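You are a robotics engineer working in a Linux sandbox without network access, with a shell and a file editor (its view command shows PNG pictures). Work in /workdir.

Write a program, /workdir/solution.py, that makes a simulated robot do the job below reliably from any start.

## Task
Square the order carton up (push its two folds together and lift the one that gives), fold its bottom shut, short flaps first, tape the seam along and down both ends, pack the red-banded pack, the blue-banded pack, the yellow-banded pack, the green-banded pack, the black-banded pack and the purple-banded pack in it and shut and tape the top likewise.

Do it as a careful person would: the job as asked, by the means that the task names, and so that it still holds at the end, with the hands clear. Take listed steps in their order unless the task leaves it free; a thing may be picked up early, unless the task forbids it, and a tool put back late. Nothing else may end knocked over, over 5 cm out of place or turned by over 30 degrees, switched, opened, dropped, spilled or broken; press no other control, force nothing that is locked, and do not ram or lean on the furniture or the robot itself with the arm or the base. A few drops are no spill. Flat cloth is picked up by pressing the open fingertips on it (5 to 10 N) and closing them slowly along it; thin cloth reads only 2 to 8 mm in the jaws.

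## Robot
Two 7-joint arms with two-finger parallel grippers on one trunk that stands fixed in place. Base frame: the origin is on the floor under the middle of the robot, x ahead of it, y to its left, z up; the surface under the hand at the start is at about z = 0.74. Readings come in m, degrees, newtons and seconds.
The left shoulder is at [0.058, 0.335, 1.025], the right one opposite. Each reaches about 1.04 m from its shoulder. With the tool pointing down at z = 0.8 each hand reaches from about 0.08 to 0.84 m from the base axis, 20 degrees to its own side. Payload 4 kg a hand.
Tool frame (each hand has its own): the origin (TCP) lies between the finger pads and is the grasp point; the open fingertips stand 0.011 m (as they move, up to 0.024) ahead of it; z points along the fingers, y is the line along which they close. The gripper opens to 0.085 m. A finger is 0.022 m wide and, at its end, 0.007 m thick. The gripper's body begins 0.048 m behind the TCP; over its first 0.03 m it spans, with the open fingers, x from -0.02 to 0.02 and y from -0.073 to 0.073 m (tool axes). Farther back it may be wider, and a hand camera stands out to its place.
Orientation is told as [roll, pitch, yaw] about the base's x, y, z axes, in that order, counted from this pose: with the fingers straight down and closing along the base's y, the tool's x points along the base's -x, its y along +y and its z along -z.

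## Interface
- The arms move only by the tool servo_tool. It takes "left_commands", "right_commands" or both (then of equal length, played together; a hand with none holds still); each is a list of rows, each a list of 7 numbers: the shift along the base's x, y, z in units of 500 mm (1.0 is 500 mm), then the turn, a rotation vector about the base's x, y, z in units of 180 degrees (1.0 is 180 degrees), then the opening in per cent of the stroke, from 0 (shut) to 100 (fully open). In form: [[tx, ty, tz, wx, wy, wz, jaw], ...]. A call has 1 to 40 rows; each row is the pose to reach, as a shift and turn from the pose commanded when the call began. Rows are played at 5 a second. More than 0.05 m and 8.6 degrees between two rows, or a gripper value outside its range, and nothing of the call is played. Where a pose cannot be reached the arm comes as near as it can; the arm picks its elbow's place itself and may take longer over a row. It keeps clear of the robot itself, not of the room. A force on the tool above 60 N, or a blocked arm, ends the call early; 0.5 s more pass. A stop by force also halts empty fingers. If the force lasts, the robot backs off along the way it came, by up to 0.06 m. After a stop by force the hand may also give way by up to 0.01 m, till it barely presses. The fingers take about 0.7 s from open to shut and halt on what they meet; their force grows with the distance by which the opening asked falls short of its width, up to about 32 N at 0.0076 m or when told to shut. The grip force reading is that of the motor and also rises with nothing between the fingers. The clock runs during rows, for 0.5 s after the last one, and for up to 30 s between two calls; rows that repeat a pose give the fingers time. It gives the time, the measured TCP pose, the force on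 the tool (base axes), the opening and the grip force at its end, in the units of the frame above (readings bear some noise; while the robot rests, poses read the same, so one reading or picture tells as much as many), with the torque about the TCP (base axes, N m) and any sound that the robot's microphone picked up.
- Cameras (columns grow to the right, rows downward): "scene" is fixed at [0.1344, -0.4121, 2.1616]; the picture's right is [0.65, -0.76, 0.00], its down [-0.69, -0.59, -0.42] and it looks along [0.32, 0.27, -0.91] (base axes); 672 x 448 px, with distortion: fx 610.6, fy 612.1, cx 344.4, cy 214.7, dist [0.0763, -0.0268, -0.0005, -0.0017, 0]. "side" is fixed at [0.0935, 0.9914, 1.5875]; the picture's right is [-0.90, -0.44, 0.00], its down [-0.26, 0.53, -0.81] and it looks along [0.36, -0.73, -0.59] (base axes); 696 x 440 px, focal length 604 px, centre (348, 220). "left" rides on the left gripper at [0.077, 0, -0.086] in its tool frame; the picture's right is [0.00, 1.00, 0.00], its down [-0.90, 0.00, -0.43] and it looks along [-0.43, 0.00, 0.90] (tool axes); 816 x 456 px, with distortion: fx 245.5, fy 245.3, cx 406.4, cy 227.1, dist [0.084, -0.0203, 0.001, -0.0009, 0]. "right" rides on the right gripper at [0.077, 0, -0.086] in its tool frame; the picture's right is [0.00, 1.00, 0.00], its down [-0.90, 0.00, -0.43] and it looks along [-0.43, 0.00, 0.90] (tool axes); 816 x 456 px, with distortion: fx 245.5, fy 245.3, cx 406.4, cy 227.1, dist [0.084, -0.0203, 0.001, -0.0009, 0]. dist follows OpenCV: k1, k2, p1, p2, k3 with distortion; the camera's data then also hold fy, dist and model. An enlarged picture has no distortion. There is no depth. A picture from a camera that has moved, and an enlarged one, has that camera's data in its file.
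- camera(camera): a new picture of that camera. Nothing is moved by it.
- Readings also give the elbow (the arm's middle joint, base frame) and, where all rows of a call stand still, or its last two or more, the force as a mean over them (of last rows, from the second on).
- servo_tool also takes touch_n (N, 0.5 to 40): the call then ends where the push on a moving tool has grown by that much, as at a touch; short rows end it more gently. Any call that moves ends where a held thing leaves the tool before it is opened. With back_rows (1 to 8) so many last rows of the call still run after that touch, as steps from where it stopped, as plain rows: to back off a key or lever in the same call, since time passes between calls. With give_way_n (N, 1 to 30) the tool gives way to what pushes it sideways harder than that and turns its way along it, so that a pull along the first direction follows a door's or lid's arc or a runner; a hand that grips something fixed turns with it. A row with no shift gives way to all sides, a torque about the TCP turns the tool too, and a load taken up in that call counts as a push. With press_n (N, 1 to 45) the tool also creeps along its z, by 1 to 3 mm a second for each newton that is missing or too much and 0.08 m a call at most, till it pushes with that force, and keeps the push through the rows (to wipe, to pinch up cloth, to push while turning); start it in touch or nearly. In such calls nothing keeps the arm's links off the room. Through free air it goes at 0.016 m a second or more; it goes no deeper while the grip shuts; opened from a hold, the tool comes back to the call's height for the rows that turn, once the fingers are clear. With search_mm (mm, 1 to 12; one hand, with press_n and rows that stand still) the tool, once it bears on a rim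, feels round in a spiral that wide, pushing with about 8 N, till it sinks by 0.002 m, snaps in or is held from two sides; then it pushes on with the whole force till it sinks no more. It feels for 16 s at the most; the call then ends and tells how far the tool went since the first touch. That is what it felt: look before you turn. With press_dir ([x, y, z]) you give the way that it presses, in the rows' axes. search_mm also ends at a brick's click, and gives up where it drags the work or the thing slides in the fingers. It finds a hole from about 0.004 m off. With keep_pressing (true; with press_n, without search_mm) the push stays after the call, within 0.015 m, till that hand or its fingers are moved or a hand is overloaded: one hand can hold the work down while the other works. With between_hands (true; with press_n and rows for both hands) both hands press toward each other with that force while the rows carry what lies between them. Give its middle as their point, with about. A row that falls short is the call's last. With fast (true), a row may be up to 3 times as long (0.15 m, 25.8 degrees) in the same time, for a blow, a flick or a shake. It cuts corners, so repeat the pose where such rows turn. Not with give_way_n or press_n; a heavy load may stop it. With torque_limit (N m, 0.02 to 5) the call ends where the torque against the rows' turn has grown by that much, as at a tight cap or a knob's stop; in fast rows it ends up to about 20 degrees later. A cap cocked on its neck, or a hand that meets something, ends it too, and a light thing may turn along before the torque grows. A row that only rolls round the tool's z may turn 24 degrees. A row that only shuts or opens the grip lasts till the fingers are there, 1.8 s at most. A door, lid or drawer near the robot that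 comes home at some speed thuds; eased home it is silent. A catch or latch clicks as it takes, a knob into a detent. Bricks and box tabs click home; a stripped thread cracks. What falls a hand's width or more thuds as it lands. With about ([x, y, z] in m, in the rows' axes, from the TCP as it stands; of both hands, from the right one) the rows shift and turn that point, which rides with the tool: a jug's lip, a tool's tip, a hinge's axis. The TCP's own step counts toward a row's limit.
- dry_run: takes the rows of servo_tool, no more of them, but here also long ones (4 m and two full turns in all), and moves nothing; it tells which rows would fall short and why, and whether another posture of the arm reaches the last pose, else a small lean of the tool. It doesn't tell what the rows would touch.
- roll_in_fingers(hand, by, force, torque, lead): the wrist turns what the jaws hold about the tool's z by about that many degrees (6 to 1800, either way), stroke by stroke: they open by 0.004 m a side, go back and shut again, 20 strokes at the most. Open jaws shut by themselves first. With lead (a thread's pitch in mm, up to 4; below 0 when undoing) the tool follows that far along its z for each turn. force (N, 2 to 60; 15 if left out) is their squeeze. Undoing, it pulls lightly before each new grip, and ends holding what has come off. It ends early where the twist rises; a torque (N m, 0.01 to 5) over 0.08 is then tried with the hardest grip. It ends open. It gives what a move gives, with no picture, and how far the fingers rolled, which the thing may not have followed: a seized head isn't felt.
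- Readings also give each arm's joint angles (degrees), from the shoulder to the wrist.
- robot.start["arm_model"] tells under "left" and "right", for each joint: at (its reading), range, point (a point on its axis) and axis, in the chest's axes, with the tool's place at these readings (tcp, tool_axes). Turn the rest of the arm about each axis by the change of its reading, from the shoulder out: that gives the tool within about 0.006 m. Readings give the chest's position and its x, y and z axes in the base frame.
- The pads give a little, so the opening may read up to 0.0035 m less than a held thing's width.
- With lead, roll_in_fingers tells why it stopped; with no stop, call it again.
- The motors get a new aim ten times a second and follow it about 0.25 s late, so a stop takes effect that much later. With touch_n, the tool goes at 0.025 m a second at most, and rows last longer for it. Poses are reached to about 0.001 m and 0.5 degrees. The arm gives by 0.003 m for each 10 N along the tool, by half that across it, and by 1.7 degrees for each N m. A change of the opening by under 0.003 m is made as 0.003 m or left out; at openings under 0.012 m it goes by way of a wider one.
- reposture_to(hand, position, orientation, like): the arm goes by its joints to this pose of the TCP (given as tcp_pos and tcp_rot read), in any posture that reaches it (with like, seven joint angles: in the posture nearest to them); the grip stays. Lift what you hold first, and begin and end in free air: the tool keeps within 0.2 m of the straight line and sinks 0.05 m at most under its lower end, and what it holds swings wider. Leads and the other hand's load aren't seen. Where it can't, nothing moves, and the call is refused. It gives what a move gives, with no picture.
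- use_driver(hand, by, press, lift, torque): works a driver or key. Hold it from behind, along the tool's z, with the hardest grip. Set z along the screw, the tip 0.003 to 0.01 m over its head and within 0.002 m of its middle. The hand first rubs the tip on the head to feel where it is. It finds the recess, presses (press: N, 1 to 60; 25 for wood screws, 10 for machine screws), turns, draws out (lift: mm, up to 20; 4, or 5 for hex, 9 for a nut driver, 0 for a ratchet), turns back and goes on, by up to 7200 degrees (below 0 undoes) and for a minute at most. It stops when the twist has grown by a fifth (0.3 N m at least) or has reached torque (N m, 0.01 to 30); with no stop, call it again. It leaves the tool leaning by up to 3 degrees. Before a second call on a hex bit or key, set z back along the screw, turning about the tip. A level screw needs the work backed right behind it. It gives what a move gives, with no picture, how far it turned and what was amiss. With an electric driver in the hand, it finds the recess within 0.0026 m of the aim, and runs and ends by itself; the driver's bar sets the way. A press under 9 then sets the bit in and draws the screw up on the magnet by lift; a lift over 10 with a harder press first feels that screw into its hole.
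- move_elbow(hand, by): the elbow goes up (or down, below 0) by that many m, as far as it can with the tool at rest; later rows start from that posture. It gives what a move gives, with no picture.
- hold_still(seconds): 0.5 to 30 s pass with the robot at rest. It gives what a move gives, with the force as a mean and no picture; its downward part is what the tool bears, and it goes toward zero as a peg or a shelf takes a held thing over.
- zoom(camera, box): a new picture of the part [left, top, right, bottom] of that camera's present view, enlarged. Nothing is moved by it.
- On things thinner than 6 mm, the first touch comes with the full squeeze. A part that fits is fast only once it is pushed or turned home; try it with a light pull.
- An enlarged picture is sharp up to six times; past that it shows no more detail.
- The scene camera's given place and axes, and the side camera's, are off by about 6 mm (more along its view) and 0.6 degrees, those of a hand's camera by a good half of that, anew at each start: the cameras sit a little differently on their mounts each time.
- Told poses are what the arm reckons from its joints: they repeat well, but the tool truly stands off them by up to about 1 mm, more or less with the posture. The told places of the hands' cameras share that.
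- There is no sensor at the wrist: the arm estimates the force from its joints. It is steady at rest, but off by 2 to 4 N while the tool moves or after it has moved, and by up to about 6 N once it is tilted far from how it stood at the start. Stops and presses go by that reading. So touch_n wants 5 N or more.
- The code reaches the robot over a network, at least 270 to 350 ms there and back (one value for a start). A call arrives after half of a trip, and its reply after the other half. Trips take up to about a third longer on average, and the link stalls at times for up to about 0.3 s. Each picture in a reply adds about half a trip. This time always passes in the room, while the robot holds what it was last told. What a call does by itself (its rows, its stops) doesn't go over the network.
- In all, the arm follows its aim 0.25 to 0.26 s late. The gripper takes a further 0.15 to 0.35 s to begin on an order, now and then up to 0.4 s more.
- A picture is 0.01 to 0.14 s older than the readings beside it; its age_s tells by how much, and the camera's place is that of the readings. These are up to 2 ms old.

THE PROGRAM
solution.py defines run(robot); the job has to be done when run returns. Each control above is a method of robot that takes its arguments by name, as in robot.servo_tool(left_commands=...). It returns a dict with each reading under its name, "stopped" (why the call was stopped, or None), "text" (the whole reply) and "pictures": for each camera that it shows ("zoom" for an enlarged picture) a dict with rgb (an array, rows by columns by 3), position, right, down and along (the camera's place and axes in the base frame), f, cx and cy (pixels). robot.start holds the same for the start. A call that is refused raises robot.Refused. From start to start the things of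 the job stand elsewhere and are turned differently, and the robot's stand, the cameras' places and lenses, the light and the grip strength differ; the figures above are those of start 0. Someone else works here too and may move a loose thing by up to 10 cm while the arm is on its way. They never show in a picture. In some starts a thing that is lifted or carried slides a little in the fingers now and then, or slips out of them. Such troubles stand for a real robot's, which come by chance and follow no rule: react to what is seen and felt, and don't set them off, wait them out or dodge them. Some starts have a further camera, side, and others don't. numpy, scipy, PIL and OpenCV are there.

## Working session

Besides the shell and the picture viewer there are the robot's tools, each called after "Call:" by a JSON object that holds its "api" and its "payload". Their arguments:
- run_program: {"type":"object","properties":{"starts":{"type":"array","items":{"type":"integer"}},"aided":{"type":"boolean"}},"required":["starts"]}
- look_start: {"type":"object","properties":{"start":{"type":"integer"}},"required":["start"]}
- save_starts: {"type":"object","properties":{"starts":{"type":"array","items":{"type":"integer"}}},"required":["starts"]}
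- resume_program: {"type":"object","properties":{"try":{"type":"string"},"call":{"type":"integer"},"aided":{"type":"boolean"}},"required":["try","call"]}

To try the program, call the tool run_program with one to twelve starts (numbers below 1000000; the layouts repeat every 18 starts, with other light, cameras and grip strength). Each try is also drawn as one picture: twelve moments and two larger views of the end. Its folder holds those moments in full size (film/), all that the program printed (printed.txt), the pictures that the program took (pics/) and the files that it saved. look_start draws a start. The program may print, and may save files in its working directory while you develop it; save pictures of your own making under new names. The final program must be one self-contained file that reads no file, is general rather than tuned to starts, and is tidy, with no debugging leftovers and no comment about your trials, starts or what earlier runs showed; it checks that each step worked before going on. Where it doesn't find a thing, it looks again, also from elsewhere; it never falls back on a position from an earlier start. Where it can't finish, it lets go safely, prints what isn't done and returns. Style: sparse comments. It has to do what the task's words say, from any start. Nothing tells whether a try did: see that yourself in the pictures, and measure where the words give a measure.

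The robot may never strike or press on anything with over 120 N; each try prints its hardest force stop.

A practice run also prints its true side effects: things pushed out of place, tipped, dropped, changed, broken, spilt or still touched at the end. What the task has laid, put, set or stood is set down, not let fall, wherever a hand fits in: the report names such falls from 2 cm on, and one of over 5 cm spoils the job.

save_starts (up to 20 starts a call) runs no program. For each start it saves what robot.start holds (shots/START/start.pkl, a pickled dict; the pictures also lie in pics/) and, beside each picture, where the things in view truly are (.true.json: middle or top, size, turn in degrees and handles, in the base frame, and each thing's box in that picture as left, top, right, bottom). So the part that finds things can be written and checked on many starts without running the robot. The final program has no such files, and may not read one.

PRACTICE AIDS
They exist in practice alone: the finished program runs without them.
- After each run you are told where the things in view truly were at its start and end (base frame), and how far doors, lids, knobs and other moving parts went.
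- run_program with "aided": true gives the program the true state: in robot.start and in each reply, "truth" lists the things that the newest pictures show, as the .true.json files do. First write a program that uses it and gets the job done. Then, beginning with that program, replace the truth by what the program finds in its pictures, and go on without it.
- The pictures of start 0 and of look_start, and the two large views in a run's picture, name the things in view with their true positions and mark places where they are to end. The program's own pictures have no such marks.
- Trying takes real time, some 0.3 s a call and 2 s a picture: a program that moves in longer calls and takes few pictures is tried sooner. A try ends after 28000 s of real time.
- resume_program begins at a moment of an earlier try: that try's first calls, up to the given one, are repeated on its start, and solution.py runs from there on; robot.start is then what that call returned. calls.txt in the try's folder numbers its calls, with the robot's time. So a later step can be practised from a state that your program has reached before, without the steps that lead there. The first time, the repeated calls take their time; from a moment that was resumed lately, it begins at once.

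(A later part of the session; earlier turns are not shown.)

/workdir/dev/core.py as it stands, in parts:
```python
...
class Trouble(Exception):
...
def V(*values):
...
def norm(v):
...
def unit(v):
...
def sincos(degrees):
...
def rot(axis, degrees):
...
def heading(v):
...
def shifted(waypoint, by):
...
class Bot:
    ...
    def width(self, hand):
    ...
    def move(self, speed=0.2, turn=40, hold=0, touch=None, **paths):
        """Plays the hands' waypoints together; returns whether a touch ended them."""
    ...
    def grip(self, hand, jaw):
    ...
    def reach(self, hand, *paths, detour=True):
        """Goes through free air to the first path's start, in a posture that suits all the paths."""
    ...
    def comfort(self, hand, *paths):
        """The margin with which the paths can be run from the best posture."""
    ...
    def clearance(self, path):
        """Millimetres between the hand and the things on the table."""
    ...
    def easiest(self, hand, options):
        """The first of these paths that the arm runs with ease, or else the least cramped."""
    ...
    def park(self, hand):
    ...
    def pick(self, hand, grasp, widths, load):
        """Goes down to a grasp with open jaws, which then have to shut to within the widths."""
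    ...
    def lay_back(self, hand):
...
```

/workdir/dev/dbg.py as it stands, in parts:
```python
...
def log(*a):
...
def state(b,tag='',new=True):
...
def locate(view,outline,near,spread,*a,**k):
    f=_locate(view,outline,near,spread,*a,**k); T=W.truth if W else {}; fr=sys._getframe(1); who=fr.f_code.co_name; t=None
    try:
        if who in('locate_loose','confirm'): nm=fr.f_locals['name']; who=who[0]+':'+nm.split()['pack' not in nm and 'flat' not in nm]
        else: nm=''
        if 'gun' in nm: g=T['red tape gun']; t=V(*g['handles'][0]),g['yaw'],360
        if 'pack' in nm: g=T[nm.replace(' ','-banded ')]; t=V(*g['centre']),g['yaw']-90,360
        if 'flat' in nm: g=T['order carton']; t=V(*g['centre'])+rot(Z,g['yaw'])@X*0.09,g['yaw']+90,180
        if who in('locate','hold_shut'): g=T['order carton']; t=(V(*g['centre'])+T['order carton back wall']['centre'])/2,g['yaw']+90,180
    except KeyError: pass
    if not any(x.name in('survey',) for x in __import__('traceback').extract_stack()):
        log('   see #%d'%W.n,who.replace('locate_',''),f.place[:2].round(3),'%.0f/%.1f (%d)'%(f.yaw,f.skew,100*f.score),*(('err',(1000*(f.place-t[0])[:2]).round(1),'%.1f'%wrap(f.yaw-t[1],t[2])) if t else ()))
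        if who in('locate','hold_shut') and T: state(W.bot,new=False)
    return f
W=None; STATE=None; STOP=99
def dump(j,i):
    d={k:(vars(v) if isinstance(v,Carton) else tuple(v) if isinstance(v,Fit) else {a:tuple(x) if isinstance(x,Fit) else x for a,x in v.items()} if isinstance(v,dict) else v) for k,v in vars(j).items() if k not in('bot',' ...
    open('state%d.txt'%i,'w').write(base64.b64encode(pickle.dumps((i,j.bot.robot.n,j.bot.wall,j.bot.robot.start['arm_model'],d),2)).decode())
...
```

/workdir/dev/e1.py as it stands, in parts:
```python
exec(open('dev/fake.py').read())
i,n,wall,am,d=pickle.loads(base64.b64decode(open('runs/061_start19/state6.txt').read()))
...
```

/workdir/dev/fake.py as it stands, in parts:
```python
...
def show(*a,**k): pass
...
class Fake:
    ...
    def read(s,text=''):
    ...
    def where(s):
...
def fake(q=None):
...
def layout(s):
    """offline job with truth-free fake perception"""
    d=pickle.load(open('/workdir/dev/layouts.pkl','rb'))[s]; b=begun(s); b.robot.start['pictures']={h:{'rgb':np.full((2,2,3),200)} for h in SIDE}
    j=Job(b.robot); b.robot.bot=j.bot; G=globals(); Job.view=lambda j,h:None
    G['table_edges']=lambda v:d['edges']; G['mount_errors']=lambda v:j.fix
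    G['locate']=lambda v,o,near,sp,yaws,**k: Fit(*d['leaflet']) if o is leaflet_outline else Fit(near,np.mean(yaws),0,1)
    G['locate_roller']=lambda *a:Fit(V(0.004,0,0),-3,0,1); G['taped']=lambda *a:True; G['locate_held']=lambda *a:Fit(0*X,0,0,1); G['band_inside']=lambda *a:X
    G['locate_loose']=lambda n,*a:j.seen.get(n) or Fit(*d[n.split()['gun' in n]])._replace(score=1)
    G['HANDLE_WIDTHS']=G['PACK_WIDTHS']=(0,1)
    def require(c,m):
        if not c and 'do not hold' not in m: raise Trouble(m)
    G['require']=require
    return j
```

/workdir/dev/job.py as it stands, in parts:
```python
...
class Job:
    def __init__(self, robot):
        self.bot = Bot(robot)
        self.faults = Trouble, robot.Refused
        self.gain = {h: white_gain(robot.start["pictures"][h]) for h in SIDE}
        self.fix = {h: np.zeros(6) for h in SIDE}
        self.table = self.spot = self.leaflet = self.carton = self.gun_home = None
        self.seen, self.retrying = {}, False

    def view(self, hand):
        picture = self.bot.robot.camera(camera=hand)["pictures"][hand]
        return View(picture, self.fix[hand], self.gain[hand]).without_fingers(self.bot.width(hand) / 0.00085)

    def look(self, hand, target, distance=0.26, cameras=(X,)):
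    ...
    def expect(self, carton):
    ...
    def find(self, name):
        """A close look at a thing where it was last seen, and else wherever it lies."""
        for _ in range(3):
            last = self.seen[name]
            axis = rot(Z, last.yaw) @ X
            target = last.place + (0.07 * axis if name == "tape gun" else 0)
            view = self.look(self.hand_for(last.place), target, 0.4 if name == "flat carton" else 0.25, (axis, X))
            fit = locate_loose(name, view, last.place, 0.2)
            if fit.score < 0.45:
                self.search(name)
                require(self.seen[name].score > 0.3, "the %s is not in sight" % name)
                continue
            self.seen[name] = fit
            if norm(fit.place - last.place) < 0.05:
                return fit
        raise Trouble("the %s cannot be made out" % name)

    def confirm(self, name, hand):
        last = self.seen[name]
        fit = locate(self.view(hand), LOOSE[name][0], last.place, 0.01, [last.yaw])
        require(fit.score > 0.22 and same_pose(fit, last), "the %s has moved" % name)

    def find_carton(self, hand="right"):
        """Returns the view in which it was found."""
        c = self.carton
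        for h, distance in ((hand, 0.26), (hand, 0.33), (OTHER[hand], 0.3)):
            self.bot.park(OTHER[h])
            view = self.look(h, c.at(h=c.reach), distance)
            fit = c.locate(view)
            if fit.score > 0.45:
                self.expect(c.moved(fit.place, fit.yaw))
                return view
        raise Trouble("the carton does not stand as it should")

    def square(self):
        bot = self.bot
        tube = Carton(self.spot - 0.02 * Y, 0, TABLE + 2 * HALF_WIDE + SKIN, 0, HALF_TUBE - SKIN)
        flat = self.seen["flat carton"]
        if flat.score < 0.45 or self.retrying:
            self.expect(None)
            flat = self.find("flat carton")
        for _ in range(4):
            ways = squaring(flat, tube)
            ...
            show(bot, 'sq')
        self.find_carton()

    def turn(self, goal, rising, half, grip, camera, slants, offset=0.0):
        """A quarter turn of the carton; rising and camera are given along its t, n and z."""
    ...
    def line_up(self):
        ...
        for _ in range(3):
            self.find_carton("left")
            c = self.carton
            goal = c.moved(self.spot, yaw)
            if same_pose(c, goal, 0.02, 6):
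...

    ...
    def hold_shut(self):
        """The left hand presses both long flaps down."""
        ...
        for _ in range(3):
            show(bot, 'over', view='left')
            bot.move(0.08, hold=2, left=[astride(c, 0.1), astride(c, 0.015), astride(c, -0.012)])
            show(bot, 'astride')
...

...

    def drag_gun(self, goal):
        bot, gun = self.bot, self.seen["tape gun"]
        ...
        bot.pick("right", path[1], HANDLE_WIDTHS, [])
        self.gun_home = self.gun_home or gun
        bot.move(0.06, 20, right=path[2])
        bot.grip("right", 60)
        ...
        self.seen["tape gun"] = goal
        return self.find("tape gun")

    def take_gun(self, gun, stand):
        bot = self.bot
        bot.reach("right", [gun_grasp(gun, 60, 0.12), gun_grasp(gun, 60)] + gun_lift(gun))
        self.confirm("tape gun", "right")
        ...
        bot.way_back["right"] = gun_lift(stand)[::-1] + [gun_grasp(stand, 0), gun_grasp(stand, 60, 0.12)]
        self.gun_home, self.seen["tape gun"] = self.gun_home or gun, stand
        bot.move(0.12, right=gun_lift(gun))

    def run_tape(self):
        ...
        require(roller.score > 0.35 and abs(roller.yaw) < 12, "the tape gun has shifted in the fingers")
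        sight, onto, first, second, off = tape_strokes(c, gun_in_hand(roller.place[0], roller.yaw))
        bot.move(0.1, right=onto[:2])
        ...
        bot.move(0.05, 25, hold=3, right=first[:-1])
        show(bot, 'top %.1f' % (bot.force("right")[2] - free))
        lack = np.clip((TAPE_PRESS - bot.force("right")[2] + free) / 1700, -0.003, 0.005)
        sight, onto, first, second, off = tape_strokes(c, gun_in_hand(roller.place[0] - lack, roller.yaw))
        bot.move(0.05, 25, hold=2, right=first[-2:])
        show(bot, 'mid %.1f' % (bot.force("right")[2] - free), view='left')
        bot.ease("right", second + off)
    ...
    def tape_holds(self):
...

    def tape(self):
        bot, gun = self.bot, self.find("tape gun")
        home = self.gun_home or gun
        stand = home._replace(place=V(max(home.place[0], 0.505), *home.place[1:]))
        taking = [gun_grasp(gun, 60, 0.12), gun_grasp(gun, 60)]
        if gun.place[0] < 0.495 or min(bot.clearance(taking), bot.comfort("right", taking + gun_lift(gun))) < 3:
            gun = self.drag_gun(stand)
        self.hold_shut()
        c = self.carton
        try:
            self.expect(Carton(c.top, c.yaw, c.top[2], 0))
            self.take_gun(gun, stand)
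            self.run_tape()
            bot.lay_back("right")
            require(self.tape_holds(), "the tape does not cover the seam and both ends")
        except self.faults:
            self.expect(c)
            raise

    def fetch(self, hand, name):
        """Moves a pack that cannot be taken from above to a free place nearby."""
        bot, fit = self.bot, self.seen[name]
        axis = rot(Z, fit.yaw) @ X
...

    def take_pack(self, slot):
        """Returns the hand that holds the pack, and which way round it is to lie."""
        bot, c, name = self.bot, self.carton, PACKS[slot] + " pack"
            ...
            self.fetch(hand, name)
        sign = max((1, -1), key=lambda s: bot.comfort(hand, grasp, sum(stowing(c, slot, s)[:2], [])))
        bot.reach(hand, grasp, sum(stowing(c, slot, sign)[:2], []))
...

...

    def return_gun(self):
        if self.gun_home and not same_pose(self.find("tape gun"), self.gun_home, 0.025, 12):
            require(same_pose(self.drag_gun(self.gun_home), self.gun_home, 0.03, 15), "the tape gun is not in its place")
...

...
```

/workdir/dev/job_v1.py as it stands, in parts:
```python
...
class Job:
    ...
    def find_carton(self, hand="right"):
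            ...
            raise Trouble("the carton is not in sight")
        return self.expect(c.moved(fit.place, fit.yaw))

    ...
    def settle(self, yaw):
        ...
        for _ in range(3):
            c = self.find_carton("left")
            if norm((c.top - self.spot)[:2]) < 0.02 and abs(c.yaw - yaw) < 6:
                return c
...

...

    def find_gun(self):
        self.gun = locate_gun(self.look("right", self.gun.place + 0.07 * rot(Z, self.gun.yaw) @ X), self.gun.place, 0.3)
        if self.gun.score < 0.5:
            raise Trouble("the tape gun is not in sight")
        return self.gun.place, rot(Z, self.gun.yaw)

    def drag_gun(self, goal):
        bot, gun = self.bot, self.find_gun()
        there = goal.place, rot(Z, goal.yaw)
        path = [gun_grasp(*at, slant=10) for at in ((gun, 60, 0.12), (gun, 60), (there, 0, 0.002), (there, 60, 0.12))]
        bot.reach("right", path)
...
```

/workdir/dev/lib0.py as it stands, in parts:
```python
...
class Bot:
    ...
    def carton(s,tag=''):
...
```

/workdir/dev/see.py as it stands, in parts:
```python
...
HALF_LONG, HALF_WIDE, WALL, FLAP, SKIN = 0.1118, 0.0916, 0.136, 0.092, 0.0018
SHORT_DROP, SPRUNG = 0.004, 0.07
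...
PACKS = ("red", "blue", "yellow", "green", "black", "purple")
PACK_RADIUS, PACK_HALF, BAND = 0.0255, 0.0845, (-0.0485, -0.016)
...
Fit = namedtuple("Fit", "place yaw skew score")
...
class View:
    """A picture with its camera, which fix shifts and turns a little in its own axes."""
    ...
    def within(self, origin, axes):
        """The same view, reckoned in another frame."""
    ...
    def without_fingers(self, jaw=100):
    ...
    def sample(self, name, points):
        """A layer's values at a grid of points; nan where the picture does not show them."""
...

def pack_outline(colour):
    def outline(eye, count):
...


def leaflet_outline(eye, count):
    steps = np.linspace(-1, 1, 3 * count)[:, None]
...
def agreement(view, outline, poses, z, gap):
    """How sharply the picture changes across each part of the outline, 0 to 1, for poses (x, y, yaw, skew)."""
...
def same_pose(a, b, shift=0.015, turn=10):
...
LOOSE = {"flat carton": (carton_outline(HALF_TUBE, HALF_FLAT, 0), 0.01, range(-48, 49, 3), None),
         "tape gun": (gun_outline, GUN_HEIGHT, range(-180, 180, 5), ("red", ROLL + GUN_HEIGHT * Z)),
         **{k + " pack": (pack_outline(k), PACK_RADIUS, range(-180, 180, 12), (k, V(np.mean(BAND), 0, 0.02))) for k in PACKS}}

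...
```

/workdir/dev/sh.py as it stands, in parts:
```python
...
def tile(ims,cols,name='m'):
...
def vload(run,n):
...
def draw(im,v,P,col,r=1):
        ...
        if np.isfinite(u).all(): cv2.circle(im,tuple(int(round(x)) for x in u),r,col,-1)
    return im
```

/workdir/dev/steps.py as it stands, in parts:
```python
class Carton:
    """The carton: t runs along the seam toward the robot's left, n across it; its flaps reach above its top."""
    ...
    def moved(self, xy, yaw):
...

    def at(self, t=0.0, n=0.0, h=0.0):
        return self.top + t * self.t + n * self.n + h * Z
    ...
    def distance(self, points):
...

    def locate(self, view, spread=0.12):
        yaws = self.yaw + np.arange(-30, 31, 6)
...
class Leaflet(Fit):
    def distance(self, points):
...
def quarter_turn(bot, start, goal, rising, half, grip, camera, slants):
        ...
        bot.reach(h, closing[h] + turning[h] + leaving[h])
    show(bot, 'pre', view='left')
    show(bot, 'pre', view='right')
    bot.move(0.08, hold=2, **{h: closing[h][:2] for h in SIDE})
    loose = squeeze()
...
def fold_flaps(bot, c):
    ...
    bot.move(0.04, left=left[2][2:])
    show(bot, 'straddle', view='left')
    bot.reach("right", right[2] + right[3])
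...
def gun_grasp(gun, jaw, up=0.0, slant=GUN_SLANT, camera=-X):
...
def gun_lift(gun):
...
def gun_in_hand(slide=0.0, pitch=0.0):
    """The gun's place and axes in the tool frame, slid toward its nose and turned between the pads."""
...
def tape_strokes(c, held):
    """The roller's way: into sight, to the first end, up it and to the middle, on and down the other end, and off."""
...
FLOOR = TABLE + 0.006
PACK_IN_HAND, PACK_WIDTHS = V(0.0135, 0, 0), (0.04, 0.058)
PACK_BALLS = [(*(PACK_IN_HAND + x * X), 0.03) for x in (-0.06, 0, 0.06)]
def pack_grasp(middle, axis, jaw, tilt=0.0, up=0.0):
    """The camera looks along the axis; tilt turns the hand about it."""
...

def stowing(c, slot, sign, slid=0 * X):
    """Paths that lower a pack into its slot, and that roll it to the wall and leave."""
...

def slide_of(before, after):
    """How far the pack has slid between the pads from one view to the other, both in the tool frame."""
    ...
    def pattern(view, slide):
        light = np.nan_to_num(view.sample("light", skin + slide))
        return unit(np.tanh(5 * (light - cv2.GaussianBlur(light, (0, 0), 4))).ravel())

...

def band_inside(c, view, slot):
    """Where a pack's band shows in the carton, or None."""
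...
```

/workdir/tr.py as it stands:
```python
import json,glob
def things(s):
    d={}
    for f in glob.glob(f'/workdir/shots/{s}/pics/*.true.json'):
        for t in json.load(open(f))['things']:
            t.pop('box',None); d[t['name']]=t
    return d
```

View /workdir/pics/m.png

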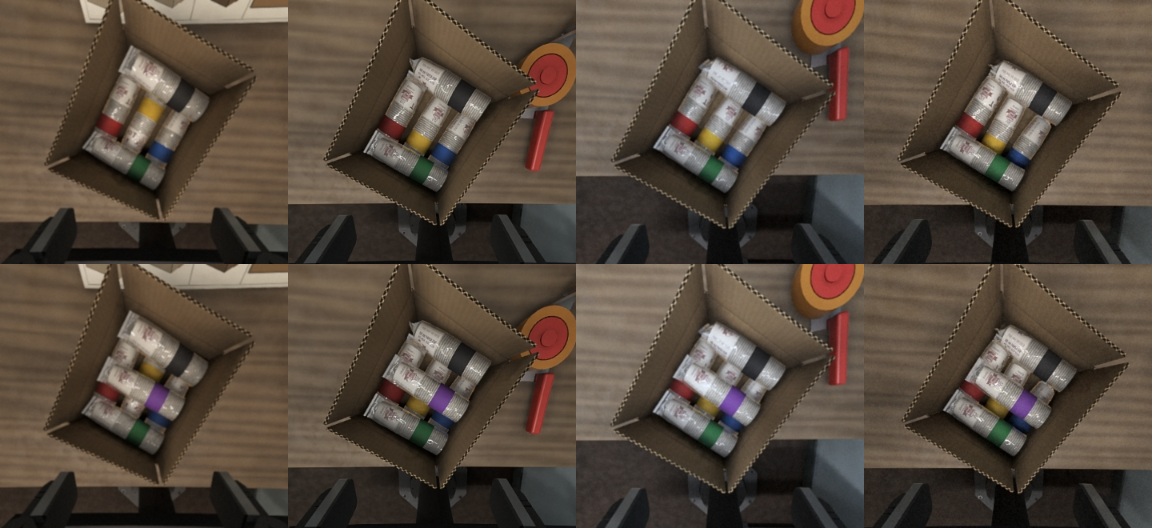

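```bash
cd /workdir; python3 - <<'E'
def sub(f,a,b,new):
    s=open(f).read(); i=s.index(a); j=s.index(b,i) if b else len(s); open(f,'w').write(s[:i]+new+s[j:])
def rep(f,old,new):
    s=open(f).read(); assert s.count(old)==1,(old,s.count(old)); open(f,'w').write(s.replace(old,new))
sub('dev/see.py','def pack_outline','def leaflet_outline','''def band_outline(colour, eye, count):
    up, (s, c) = unit(eye * V(0, 1, 1))[:, None], sincos(np.linspace(-45, 45, count)[:, None])
    arc = PACK_RADIUS * (c * up + s * np.cross(up, X))
    edges = [(colour, arc + BAND[0] * X, -X), (colour, arc + BAND[1] * X, X)]
    return edges + ([("pale", points, -out) for _, points, out in edges] if colour == "black" else edges)


def pack_outline(colour, eye, count):
    side, steps = unit(np.cross(eye, X))[:, None], np.linspace(-1, 1, count)[:, None]
    ribs = np.where(steps < 0, -0.056 + 0.024 * steps, -0.01 + 0.028 * steps), PACK_RADIUS
    cup = 0.045 + 0.015 * steps, 0.0205 - 0.002 * steps
    return band_outline(colour, eye, count) + [("pale", x * X + radius * out, out)
                                               for x, radius in (ribs, cup) for out in (side, -side)]


''')
rep('dev/see.py','(pack_outline(k), PACK_RADIUS, range(-180, 180, 12), (k, V(np.mean(BAND), 0, 0.02))) for k in PACKS}}','(partial(pack_outline, k), PACK_RADIUS, range(-180, 180, 12), (k, V(np.mean(BAND), 0, 0.02)))\n            for k in PACKS}}')
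sub('dev/steps.py','def stowing','def slide_of','''def layer_of(c, slot):
    """The middle of a pack's layer, and the directions along and across its packs."""
    upper = slot // 3
    return V(*c.top[:2], FLOOR + (1 + 2 * upper) * PACK_RADIUS), *((c.n, c.t) if upper else (c.t, c.n))


def stowing(c, slot, side, sign, slid=0 * X, lying=None):
    """Paths that lower a pack, let it go, roll it from where it lies to the wall on that side, and leave."""
    upper, (rest, along, across) = slot // 3, layer_of(c, slot)
    lean = side * sign * np.cross(across, Z) @ along
    clear = c.top[2] + FLAP + PACK_RADIUS - rest[2]

    def pose(out, up, tilt, jaw, skew=0.0):
        return pack_grasp(rest + side * out * across, sign * rot(Z, skew) @ along, jaw, lean * tilt, up)

    drop, wall, skew = (0.048, 0.042, 35) if upper else (0.028, 0.031, 0)
    low, behind = 0.004 if side else 0.009, max((drop if lying is None else lying) - 0.046, -0.036)
    way = [pose(0, clear + 0.04, 0, 0, skew), pose(0, clear - 0.035, 0, 0, skew), pose(0, clear - 0.05, 0, 0),
           pose(drop, 0.05, 10, 0), pose(drop, low, 10, 0), pose(drop, low, 10, 68), pose(drop - 0.008, 0.053, 10, 68)]
    way = [shifted(w, -w[1] @ slid) for w in way]
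    roll = [pose(behind, 0.057, 0, 0), pose(behind, 0.013, 0, 0), pose(wall, 0.013, 8, 0), pose(wall - 0.012, 0.017, 6, 0)]
    return way[:5], way[5:], roll if side else [], [pose(0, clear + 0.04, 0, 0 if side else 68)]


''')
sub('dev/steps.py','def band_inside',None,'''def locate_packed(c, view, slot):
    """Where a pack lies in the carton, or None."""
    fit = locate(view, partial(band_outline, PACKS[slot]), layer_of(c, slot)[0], 0.12, *LOOSE[PACKS[slot] + " pack"][2:])
    return fit if fit.score > 0.4 and c.distance(fit.place + rot(Z, fit.yaw)[:, 0] * np.mean(BAND)) < 0 else None
''')
rep('dev/steps.py','''    def locate(self, view, spread=0.12):''','''    def in_place(self, view):
        """Whether two of the upright flaps' edges show where they should."""
        return np.sort(agreement(view, rim_outline, V(*self.top[:2], self.yaw, 0)[None], self.top[2] + FLAP, 0.006)[:, 0])[-2] > 0.15

    def locate(self, view, spread=0.12):''')
rep('dev/steps.py',"""    show(bot, 'pre', view='left')
    show(bot, 'pre', view='right')
""","")
rep('dev/job.py','''    def view(self, hand):
        picture = self.bot.robot.camera(camera=hand)["pictures"][hand]
        return View(picture, self.fix[hand], self.gain[hand]).without_fingers(self.bot.width(hand) / 0.00085)
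''','''    def view(self, hand):
        view = View(self.bot.robot.camera(camera=hand)["pictures"][hand], self.fix[hand], self.gain[hand])
        return view if self.bot.load[hand] else view.without_fingers(self.bot.width(hand) / 0.00085)
''')
sub('dev/job.py','        sign = max((1, -1), key=lambda s: bot.comfort','    def return_gun','''        ways = {sign: sum(stowing(c, slot, side, sign), []) for sign in (1, -1)}
        sign = max(ways, key=lambda s: bot.comfort(hand, grasp, ways[s]))
        bot.reach(hand, grasp, ways[sign])
        self.confirm(name, hand)
        bot.pick(hand, grasp[1], PACK_WIDTHS, PACK_BALLS)
        bot.way_back[hand] = [grasp[3], grasp[2], pack_grasp(fit.place, axis, 0), grasp[0]]
        taken = self.view(hand).within(*bot.pose(hand))
        bot.move(0.15, **{hand: grasp[2:]})
        bot.reach(hand, ways[sign])
        return hand, sign, taken

    def stow(self, slot, side):
        bot, c = self.bot, self.carton
        hand, sign, taken = self.bring_pack(slot, side)
        view = self.view(hand)
        slide = slide_of(taken, view.within(*bot.pose(hand)))
        show(bot, 'slide %s %.2f' % (slide.place, slide.score), [])
        require(slide.score > 0.3, "the pack has shifted in the fingers")
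        require(c.in_place(view), "the carton has moved")
        lower, release, roll, out = stowing(c, slot, side, sign, slide.place)
        bot.move(0.08, **{hand: lower[:-1]})
        bot.move(0.025, touch=20, **{hand: lower[-1]})
        show(bot, 'down', [hand])
        bot.load[hand] = []
        bot.grip(hand, release[0][2])
        bot.move(0.06, **{hand: release[1:] + roll[:1]})
        if roll:
            bot.move(0.04, **{hand: roll[1:]})
        bot.move(0.12, **{hand: out})
        return hand

    def make_room(self, slot, fit):
        """Rolls a pack that has come to rest in the way of the next to the wall."""
        bot, c = self.bot, self.carton
        (middle, along, across), axis = layer_of(c, slot), rot(Z, fit.yaw) @ X
        lying = (fit.place - middle - axis * ((fit.place - middle) @ along) / (axis @ along)) @ across
        if slot % 3 == 0:
            self.sides[slot:slot + 2] = (1, -1) if lying > 0 else (-1, 1)
        side = self.sides[slot]
        if side * lying < 0.045 or abs(axis @ across) > 0.3:
            ways = [stowing(c, slot, side, sign, lying=min(side * lying, 0.045)) for sign in (1, -1)]
            path = bot.easiest("left", [lower[:3] + roll + out for lower, _, roll, out in ways])
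            bot.park("right")
            bot.reach("left", path)
            bot.move(0.08, left=path[:4])
            bot.move(0.025, touch=20, left=path[4:-1])
            bot.move(0.08, left=path[-1])

    def packed(self, slot, hand="right"):
        view = self.find_carton(hand)
        return locate_packed(self.carton, view, slot)

    def pack(self, slot):
        fit = self.retrying and self.packed(slot) or self.packed(slot, self.stow(slot, self.sides[slot]))
        require(fit, "the %s pack is not in the carton" % PACKS[slot])
        if self.sides[slot]:
            self.make_room(slot, fit)
        del self.seen[PACKS[slot] + " pack"]

''')
rep('dev/job.py','''    def take_pack(self, slot):
        """Returns the hand that holds the pack, and which way round it is to lie."""''','''    def bring_pack(self, slot, side):
        """Carries a pack over the carton; returns the hand, which way round it is to lie and how it looked when taken."""''')
rep('dev/job.py','''        self.table = self.spot = self.leaflet = self.carton = self.gun_home = None
        self.seen, self.retrying = {}, False
''','''        self.table = self.spot = self.leaflet = self.carton = self.gun_home = self.gun_stand = None
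        self.seen, self.sides = {}, [1, -1, 0] * 2
        self.retrying = self.gun_handled = False
''')
rep('dev/job.py','''    def drag_gun(self, goal):''','''    def find_gun(self):
        """The gun belongs where it first lay, or where someone has moved it since; it is taken from its stand."""
        last, gun = self.seen["tape gun"], self.find("tape gun")
        if not self.gun_home or not (self.gun_handled or same_pose(gun, last, 0.03, 20)):
            self.gun_home = gun
        self.gun_stand = self.gun_stand or gun._replace(place=V(max(gun.place[0], 0.505), *gun.place[1:]))
        self.gun_handled = False
        return gun

    def drag_gun(self, goal):''')
rep('dev/job.py','''        self.gun_home = self.gun_home or gun
''','''        self.gun_handled = True
''')
rep('dev/job.py','''        return self.find("tape gun")

    def take_gun(self, gun, stand):
        bot = self.bot
''','''        return self.find_gun()

    def take_gun(self, gun):
        bot, stand = self.bot, self.gun_stand
''')
rep('dev/job.py','''self.gun_home, self.seen["tape gun"] = self.gun_home or gun, stand''','''self.gun_handled, self.seen["tape gun"] = True, stand''')
sub('dev/job.py','    def tape(self):','    def fetch','''    def tape(self):
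        bot, gun = self.bot, self.find_gun()
        if self.retrying and self.tape_holds():
            self.expect(self.carton.shut())
            return self.return_gun()
        taking = [gun_grasp(gun, 60, 0.12), gun_grasp(gun, 60)]
        if gun.place[0] < 0.495 or min(bot.clearance(taking), bot.comfort("right", taking + gun_lift(gun))) < 3:
            gun = self.drag_gun(self.gun_stand)
        self.hold_shut()
        c = self.carton
        try:
            self.expect(c.shut())
            self.take_gun(gun)
            self.run_tape()
            bot.lay_back("right")
            self.gun_handled = False
            require(self.tape_holds(), "the tape does not cover the seam and both ends")
        except self.faults:
            self.expect(c)
            raise

''')
rep('dev/job.py','not same_pose(self.find("tape gun"), self.gun_home','not same_pose(self.find_gun(), self.gun_home')
rep('dev/job.py','''        c = self.carton
        fold_flaps(self.bot, c)
        self.expect(Carton(c.top, c.yaw, c.top[2], SPRUNG))''','''        fold_flaps(self.bot, self.carton)
        self.expect(self.carton.shut(SPRUNG))''')
rep('dev/steps.py','''    def at(self, t=0.0''','''    def shut(self, reach=0.0):
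        return Carton(self.top, self.yaw, self.top[2], reach)

    def at(self, t=0.0''')
rep('dev/job.py','''        sight, onto, first, second, off = tape_strokes(c, gun_in_hand(roller.place[0], roller.yaw))''','''        slide = roller.place[0] - 0.002
        sight, onto, first, second, off = tape_strokes(c, gun_in_hand(slide, roller.yaw))''')
rep('dev/job.py','gun_in_hand(roller.place[0] - lack, roller.yaw)','gun_in_hand(slide - lack, roller.yaw)')
rep('dev/job.py',"""            show(bot, 'over', view='left')
""","")
rep('dev/job.py',""" - free), view='left')""",""" - free))""")
rep('dev/steps.py',"show(bot, 'straddle', view='left')","show(bot, 'straddle')")
rep('dev/fake.py',"G['locate_held']=lambda *a:Fit(0*X,0,0,1); G['band_inside']=lambda *a:X","G['slide_of']=lambda *a:Fit(0*X,0,0,1); Carton.in_place=lambda *a:True\n    G['locate_packed']=lambda c,v,slot:Fit(c.top+layer_of(c,slot)[2]*j.sides[slot]*float(__import__('os').environ.get('LYING',0.06)),heading(layer_of(c,slot)[1]),0,1)")
rep('dev/fake.py',"Job.view=lambda j,h:None","Job.view=lambda j,h:type('N',(),{'within':lambda *a:None})()")
E
cat > dev/e2.py <<'E'
exec(open('dev/sh.py').read())
import re
rng=np.random.default_rng(0); T=[];F=[]
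for d in sorted(glob.glob('runs/061*')):
    for n in re.findall(r'held #(\d+)',open(d+'/log.txt').read()):
        v=vload(d[5:],int(n)); v.hidden[:]=0; c=v.c
        f=lambda c:np.sort(agreement(v, rim_outline, V(*c.top[:2], c.yaw, 0)[None], c.top[2] + FLAP, 0.006)[:, 0])[-2]
        T.append(f(c)); F+=[f(c.moved(c.top+rot(Z,rng.uniform(0,360))@X*rng.uniform(.02,.1),c.yaw+rng.uniform(-10,10))) for _ in range(20)]
print(np.sort(T).round(2),np.percentile(F,[50,80,90,95]))
E
python3 dev/e2.py; time ./off 3 10; LYING=-0.01 SKIP="" ./off 0 5
```

```text
[0.56 0.56 0.57 0.58 0.59 0.63 0.65 0.65 0.69 0.69 0.69 0.7  0.7  0.7  0.7  0.73 0.74 0.75 0.76 0.76 0.77 0.78 0.79 0.8 ] [0.098 0.14  0.19  0.287]
3 {} swings 27 t 944 cpu 78
10 {'lim': (4, 'fold_flaps:174')} swings 27 t 950 cpu 94
0 TROUBLE pack the red-banded pack the left hand has no room 0 {} swings 25 t 549 cpu 52
5 TROUBLE pack the red-banded pack the left hand has no room 5 {'lim': (7, 'fold_flaps:169')} swings 24 t 537 cpu 59
real	1m34.763s
user	2m51.381s
sys	0m0.225s
```

```bash
cd /workdir; cat > dev/ed.py <<'E'
def sub(f,a,b,new):
    f='/workdir/dev/%s.py'%f; s=open(f).read(); i=s.index(a); j=s.index(b,i) if b else len(s); open(f,'w').write(s[:i]+new+s[j:])
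def rep(f,old,new):
    f='/workdir/dev/%s.py'%f; s=open(f).read(); assert s.count(old)==1,(old,s.count(old)); open(f,'w').write(s.replace(old,new))
E
python3 - <<'E'
exec(open('dev/ed.py').read())
rep('steps','[-2] > 0.15','[-2] > 0.35')
rep('job','''path = bot.easiest("left", [lower[:3] + roll + out for lower, _, roll, out in ways])''','''path = max((lower[:3] + roll + out for lower, _, roll, out in ways), key=partial(bot.comfort, "left"))''')
rep('job','self.seen[name].score > 0.3,','self.seen[name].score > 0.35,')
rep('job','fit.score > 0.22 and','fit.score > 0.28 and')
rep('dbg',"if who in('locate','hold_shut') and T: state(W.bot,new=False)","if who in('hold_shut',) and T: state(W.bot,new=False)")
E
LYING=-0.01 ./off 0 5; ./mk2 -
```

```text
0 {} swings 39 t 1059 cpu 98
5 {'lim': (7, 'fold_flaps:169')} swings 35 t 1022 cpu 99
```

```bash
cd /workdir; ./mk2 061_start36 13
```

```text
== 13 pack the black-banded pack #247 t739
```

Call:
{"api": "resume_program", "payload": {"try": "061_start36", "call": 247, "aided": true}}

```text
start 36: the program ran to its end; ended at 1095 s after 114 calls; force stops 0; side effects: purple-banded pack was let fall 5 cm into its place; picture: runs/062_start36/film.png
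truly, at the start (base frame, m): order carton middle [0.595, 0.02, 0.742], turned -90.0 degrees; red-banded pack middle [0.457, 0.276, 0.765], turned 0.0 degrees; order carton inside top [0.533, 0.02, 0.833], turned -90.0 degrees; blue-banded pack middle [0.542, 0.276, 0.765], turned 0.0 degrees; yellow-banded pack middle [0.627, 0.276, 0.765], turned 0.0 degrees; green-banded pack middle [0.712, 0.276, 0.765], turned 0.0 degrees; black-banded pack middle [0.515, -0.51, 0.765], turned 90.0 degrees; purple-banded pack middle [0.725, -0.51, 0.765], turned 90.0 degrees; order carton back bottom flap middle [0.481, -0.16, 0.752], turned to 0.0 degrees (shut 90.0, open 0.0); order carton back wall middle [0.595, -0.16, 0.752], turned to 178.0 degrees (shut 90.0, open 0.0); order carton front bottom flap middle [0.481, 0.02, 0.742], turned to 0.0 degrees (shut 90.0, open 0.0); order carton left bottom flap middle [0.485, 0.04, 0.749], turned to 0.0 degrees (shut 90.0, open 0.0); order carton left wall middle [0.595, 0.04, 0.749], turned to 2.0 degrees (shut 90.0, open 0.0); order carton back top flap middle [0.709, -0.16, 0.752], turned to 0.0 degrees (shut 90.0, open 0.0); red tape gun middle [0.594, -0.374, 0.769], turned 0.0 degrees
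truly, at the end (base frame, m): order carton middle [0.539, -0.049, 0.81], turned 149.0 degrees; red-banded pack middle [0.613, 0.088, 0.771], turned -133.0 degrees; order carton inside top [0.586, 0.029, 0.748], turned 149.0 degrees; blue-banded pack middle [0.543, -0.019, 0.771], turned 62.0 degrees; yellow-banded pack middle [0.577, 0.036, 0.771], turned 75.0 degrees; green-banded pack middle [0.542, 0.053, 0.823], turned 154.0 degrees; black-banded pack middle [0.657, -0.012, 0.797], turned 153.0 degrees; purple-banded pack middle [0.616, 0.011, 0.814], turned 149.0 degrees; order carton right top flap middle [0.528, 0.066, 0.874], turned to 89.9 degrees (shut 90.0, open 0.0); red tape gun middle [0.606, -0.374, 0.769], turned 0.0 degrees; order carton right wall middle [0.488, 0.088, 0.81], turned to 88.1 degrees (shut 90.0, open 0.0); order carton back top flap middle [0.605, 0.072, 0.878], turned to 90.2 degrees (shut 90.0, open 0.0); order carton back wall middle [0.628, 0.111, 0.81], turned to 91.9 degrees (shut 90.0, open 0.0); order carton front top flap middle [0.563, -0.01, 0.878], turned to 90.2 degrees (shut 90.0, open 0.0); yellow hose plug middle [0.435, 0.632, 0.748], turned -180.0 degrees; order carton left top flap middle [0.64, -0.004, 0.874], turned to 89.9 degrees (shut 90.0, open 0.0)
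truly, parts that move: order carton back bottom flap turns from 90 (shut) to 0 (open) degrees: 0 at the start, 0 to 90.3 on the way, 90 at the end; order carton back wall turns from 90 (shut) to 0 (open) degrees: 178 at the start, 45 to 178 on the way, 91.9 at the end; order carton front bottom flap turns from 90 (shut) to 0 (open) degrees: 0 at the start, 0 to 90.4 on the way, 90 at the end; order carton left bottom flap turns from 90 (shut) to 0 (open) degrees: 0 at the start, -0.2 to 99.4 on the way, 89.7 at the end; order carton left wall turns from 90 (shut) to 0 (open) degrees: 2 at the start, 2 to 135 on the way, 88.1 at the end; order carton back top flap turns from 90 (shut) to 0 (open) degrees: 0 at the start, 0 to 90.3 on the way, 90.2 at the end; order carton left top flap turns from 90 (shut) to 0 (open) degrees: 0 at the start, 0 to 102.9 on the way, 89.9 at the end; order carton front top flap turns from 90 (shut) to 0 (open) degrees: 0 at the start, -1.3 to 90.4 on the way, 90.2 at the end
18@356 troubles 0
```

```bash
cd /workdir; W=150 ./lg 062 | sed -n '1,/^== 15/p'; grep -h "^down" runs/061*/log.txt | sed 's/  */ /g; s/down #[0-9]* |//; s/\[[ 0-9-]* \([0-9]*\)\]/\1/' | paste -sd';' | fold -w 200
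```

```text
--- 062_start36
== 13 pack the black-banded pack #247 t740
 see #251 l:black [ 0.516 -0.51 ] 0/0.0 (86) err [0.8 0.2] 0.4
 see #253 c:black [ 0.514 -0.51 ] -0/0.0 (64) err [-0.7 0.5] -0.4
 held #257 black [13. -0. 1.] 90
 held #260 black [13. -1. 0.] 90
slide [ 0. 0. -0.001] 0.46 #260 
 moved #261 black-ba [0.622, -0.001, 0.871] 146.0 90
 moved #262 black-ba [0.622, -0.001, 0.824] 146.0 90
down #262 | r [615 -11 825] F[-1.1 -0.2 -0.1] w49
 moved #263 green-ba [0.551, 0.041, 0.822] 145.0 90
 moved #263 black-ba [0.627, -0.003, 0.812] 148.0 90
 moved #264 black-ba [0.653, -0.018, 0.798] 150.0 95
 see #268 locate [0.582 0.028] 57/0.7 (78) err [ 0.8 -0.4] 0.7
 see #268 packed [ 0.617 -0.065] -121/0.0 (99)
== 14 pack the purple-banded pack #268 t790
 see #270 l:purple [ 0.726 -0.51 ] 1/0.0 (86) err [0.8 0.4] 0.9
 see #272 c:purple [ 0.724 -0.509] -0/0.0 (72) err [-0.7 0.5] -0.3
 held #276 purpl [12. -0. 1.] 90
 held #279 purpl [12. -1. 5.] 90
slide [-0.001 0. 0.004] 0.56 #279 
 moved #280 purple-b [0.582, 0.027, 0.873] 147.0 90
 #281 servo row 7 (right hand): the force on the tool changed by as much as was asked
down #281 | r [576 16 867] F[-1.4 -1. -0.7] w49
 moved #282 purple-b [0.612, 0.006, 0.814] 146.0 90
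 see #286 locate [0.582 0.028] 57/0.5 (78) err [ 0.9 -0.4] 0.7
 see #286 packed [0.612 0.009] 54/0.0 (100)
== 15 line it up #286 t831
 l 780 F[-1.2 0.8 3.3] w49; l 774 F[-1. -0.1 -0.8] w50; l 777 F[0.2 1.2 0. ] w50; l 824 F[-0.5 -0.4 -0.7] w49; r 830 F[-1.2 -0.7 0.6] w49; r 826 F[-0.4 -0.9 0.9] w49; l 773 F[-2.9 -2.7 5.8] w49; l 776
 F[-1.3 0.4 0.4] w50; l 782 F[ 0.8 -1.6 0.1] w49; l 824 F[-1.5 -2.1 2.3] w49; r 818 F[ 0.9 -2.5 6.2] w49; r 830 F[ 0.4 -0.6 0.8] w49; l 775 F[ 0. -0.4 0.3] w49; l 775 F[ 0.6 -0.2 -0.2] w49; l 780 F[-1
.9 -0.6 0.6] w49; l 825 F[ 0.6 0.5 -0.6] w49; r 829 F[0.3 0.8 2.5] w49; r 831 F[-0.8 2.3 1.2] w49; l 773 F[-1.7 1.6 1.7] w49; l 773 F[-4.7 4.7 13.2] w49; l 773 F[-1.7 2.7 5.9] w49; l 824 F[-1.1 2.4 1.
7] w49; r 831 F[-1.5 0. -0.4] w49; r 824 F[-1.8 0.2 -0.1] w49
```

```bash
cd /workdir; cat > dev/e2.py <<'E'
exec(open('dev/sh.py').read())
ims=[]
x, (s, c) = np.linspace(-0.03, 0.07, 101)[:, None, None], sincos(np.linspace(-50, 50, 25)[:, None])
skin = PACK_IN_HAND + x * X + np.interp(x, (0.02, 0.03, 0.067), (PACK_RADIUS, 0.0225, 0.018)) * (s * Y - c * Z)
for n in (257,260,276,279):
    v=vload('062',n); v.hidden[:]=0; w=v.within(*v.d['pose']); l=w.sample('light',skin); p=np.tanh(5*(l-cv2.GaussianBlur(l,(0,0),4)))
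    ims.append(np.hstack([v.raw[:,300:510],np.dstack([cv2.resize(p[::-1]*127+128,(90,456))]*3)]))
tile(ims,4)
E
python3 dev/e2.py
```

```text
(no output)
```

View /workdir/pics/m.png

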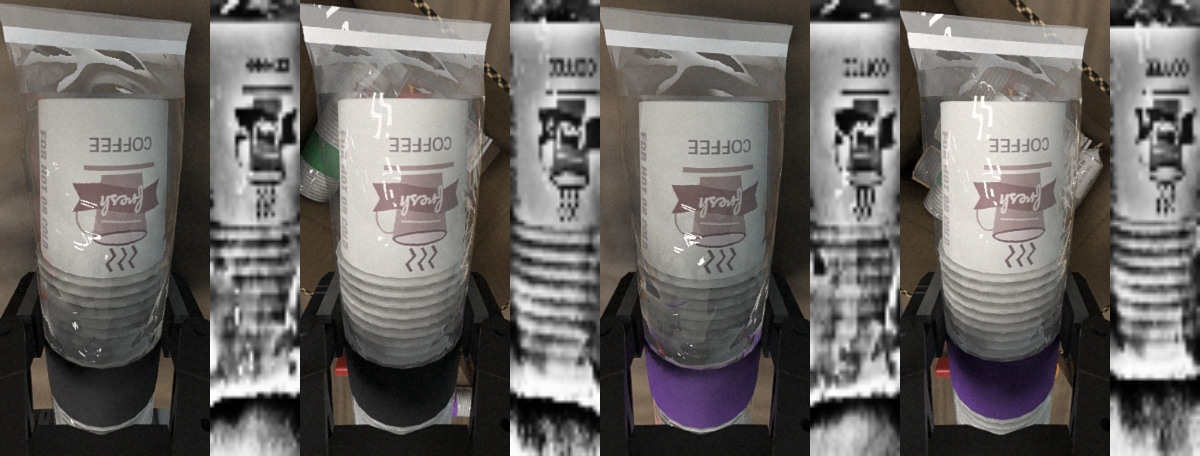

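```bash
cd /workdir; python3 - <<'E'
exec(open('dev/ed.py').read())
rep('steps','np.linspace(-0.03, 0.07, 101)','np.linspace(-0.023, 0.07, 94)')
rep('steps','np.tanh(5 * (light','np.tanh(2 * (light')
sub('steps','def stowing','def slide_of','''def stowing(c, slot, side, sign, slid=0 * X, lying=None):
    """Paths that lower a pack, let it go, roll it from where it lies to the wall on that side, and leave.

    The lower packs lie ahead of the middle, so that the upper ones stay in the notches beyond their ends.
    """
    upper, (rest, along, across) = slot // 3, layer_of(c, slot)
    lean = side * sign * np.cross(across, Z) @ along
    clear = c.top[2] + FLAP + PACK_RADIUS - rest[2]
    drop, wall, skew, ahead = (0.048, 0.046, 35, 0) if upper else (0.028, 0.031, 0, 0.014)

    def pose(out, up, tilt, jaw, turn=0.0):
        middle = rest + side * out * across + (up < 0.1) * sign * ahead * along
        return pack_grasp(middle, sign * rot(Z, turn) @ along, jaw, lean * tilt, up)

    low, behind = 0.004 if side else 0.009, max((drop if lying is None else lying) - 0.046, -0.036)
    way = [pose(0, clear + 0.04, 0, 0, skew), pose(0, clear - 0.035, 0, 0, skew), pose(0, clear - 0.05, 0, 0),
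           pose(drop, 0.054, 10, 0), pose(drop, low, 10, 0), pose(drop, low, 10, 68), pose(drop - 0.008, 0.053, 10, 68)]
    way = [shifted(w, -w[1] @ slid) for w in way]
    roll = [pose(behind, 0.057, 0, 0), pose(behind, 0.013, 0, 0), pose(wall, 0.013, 8, 0), pose(wall - 0.012, 0.017, 6, 0)]
    return way[:5], way[5:], roll if side else [], [pose(0, clear + 0.04, 0, 0 if side else 68)]


''')
rep('job','''        bot.move(0.08, **{hand: lower[:-1]})
        bot.move(0.025, touch=20, **{hand: lower[-1]})
        show(bot, 'down', [hand])
        bot.load[hand] = []
        bot.grip(hand, release[0][2])
        bot.move(0.06, **{hand: release[1:] + roll[:1]})
''','''        bot.move(0.08, **{hand: lower[:3]})
        for aside in np.outer([0] if side else [0, 0.018, -0.018], layer_of(c, slot)[2]):
            bot.move(0.08, **{hand: shifted(lower[3], aside)})
            bot.move(0.025, touch=20, **{hand: shifted(lower[4], aside)})
            show(bot, 'down', [hand])
            if bot.pose(hand)[0][2] < lower[4][0][2] + 0.015:
                break
            bot.move(0.08, **{hand: shifted(lower[3], aside)})
        else:
            raise Trouble("the pack finds no room")
        bot.load[hand] = []
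        bot.grip(hand, release[0][2])
        bot.move(0.06, **{hand: [shifted(release[1], aside)] + roll[:1]})
''')
sub('job','    def make_room','    def return_gun','''    def roll_aside(self, slot, fit):
        """Rolls a pack that has come to rest in the way of the next to the wall."""
        bot, c = self.bot, self.carton
        (middle, along, across), axis = layer_of(c, slot), rot(Z, fit.yaw) @ X
        lying = (fit.place - middle - axis * ((fit.place - middle) @ along) / (axis @ along)) @ across
        if slot % 3 == 0:
            self.sides[slot:slot + 2] = (1, -1) if lying > -0.02 else (-1, 1)
        side = self.sides[slot]
        if side * lying < 0.052 or abs(axis @ across) > 0.3:
            ways = [stowing(c, slot, side, sign, lying=min(side * lying, 0.045)) for sign in (1, -1)]
            path = max((lower[:3] + roll + out for lower, _, roll, out in ways), key=partial(bot.comfort, "left"))
            bot.park("right")
            bot.reach("left", path)
            bot.move(0.08, left=path[:4])
            bot.move(0.025, touch=20, left=path[4:-1])
            show(bot, 'rolled %.3f' % lying, ['left'])
            bot.move(0.08, left=path[-1])

    def pack(self, slot):
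        if self.retrying:
            self.find_carton()
        if not (self.retrying and locate_packed(self.carton, self.carton_view, slot)):
            for earlier in range(slot - slot % 3, slot):
                fit = locate_packed(self.carton, self.carton_view, earlier)
                if fit:
                    self.roll_aside(earlier, fit)
            self.find_carton(self.stow(slot, self.sides[slot]))
            require(locate_packed(self.carton, self.carton_view, slot), "the %s pack is not in the carton" % PACKS[slot])
        del self.seen[PACKS[slot] + " pack"]

''')
rep('job','''        """Returns the view in which it was found."""
''','')
rep('job','''            view = self.look(h, c.at(h=c.reach), distance)
            fit = c.locate(view)
''','''            self.carton_view = self.look(h, c.at(h=c.reach), distance)
            fit = c.locate(self.carton_view)
''')
rep('job','''                self.expect(c.moved(fit.place, fit.yaw))
                return view''','''                return self.expect(c.moved(fit.place, fit.yaw))''')
rep('job','''        self.find_carton()
        c = self.carton
        axes''','''        c = self.find_carton()
        axes''')
rep('job','''            self.find_carton("left")
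            c = self.carton
''','''            c = self.find_carton("left")
''')
rep('job','self.leaflet = self.carton = self.gun_home','self.leaflet = self.carton = self.carton_view = self.gun_home')
rep('dbg',"not in('bot','faults')","not in('bot','faults','carton_view')")
rep('dbg',"    return i\n","    if 9<i<15: j.find_carton()\n    return i\n")
E
cat > dev/e2.py <<'E'
exec(open('dev/sh.py').read())
def L(run,n,p=0):
    v=vload(run,n); v.hidden[:]=0; a,R=v.d['pose']; return v.within(a,R@rot(Y,p))
for a,b in ((257,260),(276,279)):
    print([(p,slide_of(L('062',a),L('062',b,p))[::3]) for p in (0,8,-8,20,-20)])
E
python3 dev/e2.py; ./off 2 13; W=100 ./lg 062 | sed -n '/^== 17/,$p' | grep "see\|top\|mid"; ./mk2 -
```

```text
[(0, (array([ 0.   ,  0.   , -0.001]), np.float64(0.43868708335947704))), (8, (array([0.002, 0.   , 0.   ]), np.float64(0.31193488835502037))), (-8, (array([-0.013,  0.   ,  0.009]), np.float64(0.33016036346246813))), (20, (array([0.004, 0.   , 0.018]), np.float64(0.222777010165029))), (-20, (array([-0.015,  0.   ,  0.012]), np.float64(0.3496324601799081)))]
[(0, (array([-0.001,  0.   ,  0.004]), np.float64(0.5783127629260918))), (8, (array([0.001, 0.   , 0.011]), np.float64(0.41764974305915636))), (-8, (array([-0.002,  0.   ,  0.003]), np.float64(0.3604096138315566))), (20, (array([0.004, 0.   , 0.018]), np.float64(0.2679895032865579))), (-20, (array([-0.013,  0.   ,  0.016]), np.float64(0.2884991516550995)))]
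2 {} swings 35 t 954 cpu 65
13 {'lim': (7, 'fold_flaps:169')} swings 33 t 976 cpu 77
== 17 tape the top #303 t897
 see #307 l:gun [ 0.509 -0.392] 0/0.0 (60) err [-1.7 0.4] 0.3
 see #313 hold_shut [0.582 0.032] 59/0.0 (75) err [ 0.4 -0.1] 0.0
 see #318 c:gun [ 0.505 -0.392] 0/0.0 (63) err [-5.6 0.1] 0.4
 see #328 roller [0.004 0. ] -2/0.0 (90)
top 6.6 #331 rip, rip | l [509 73 895] F[ 0.1 2.6 19.6] w79 | r [ 661 -18 1087] F[ 0.2 -3. 0.8] w22
mid 9.1 #332 rip, rip | l [509 72 895] F[ 0.2 2.6 19.5] w79 | r [ 565 40 1086] F[-0.3 -4.2 3.3] w22
 see #359 l:gun [ 0.511 -0.39 ] 0/0.0 (60) err [-1.5 0.5] 0.4
```

```bash
cd /workdir; python3 - <<'E'
exec(open('dev/ed.py').read())
rep('steps','''        light = np.nan_to_num(view.sample("light", skin + slide))
        return unit(np.tanh(2 * (light - cv2.GaussianBlur(light, (0, 0), 4))).ravel())''','''        tone = np.nan_to_num(view.sample("tone", skin + slide))
        return unit(np.tanh(3 * (tone - cv2.GaussianBlur(tone, (0, 0), 4))).ravel())''')
rep('job','require(slide.score > 0.3, ','require(slide.score > 0.2 and norm(slide.place) < 0.015, ')
E
python3 dev/e2.py | sed 's/np.float64//g; s/array//g; s/\(0\.[0-9][0-9][0-9]\)[0-9]*/\1/g; s/ //g'; ./mk2 -
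```

```text
[(0,(([0.,0.,-0.001]),(0.427))),(8,(([0.002,0.,0.]),(0.305))),(-8,(([-0.005,0.,0.002]),(0.293))),(20,(([0.004,0.,0.018]),(0.236))),(-20,(([-0.015,0.,0.013]),(0.295)))]
[(0,(([-0.001,0.,0.004]),(0.561))),(8,(([0.001,0.,0.011]),(0.413))),(-8,(([-0.004,0.,0.005]),(0.344))),(20,(([0.007,0.,0.016]),(0.275))),(-20,(([-0.013,0.,0.015]),(0.262)))]
```

```bash
cd /workdir
cp solution.py dev/sol_063.py
```

```text
(no output)
```

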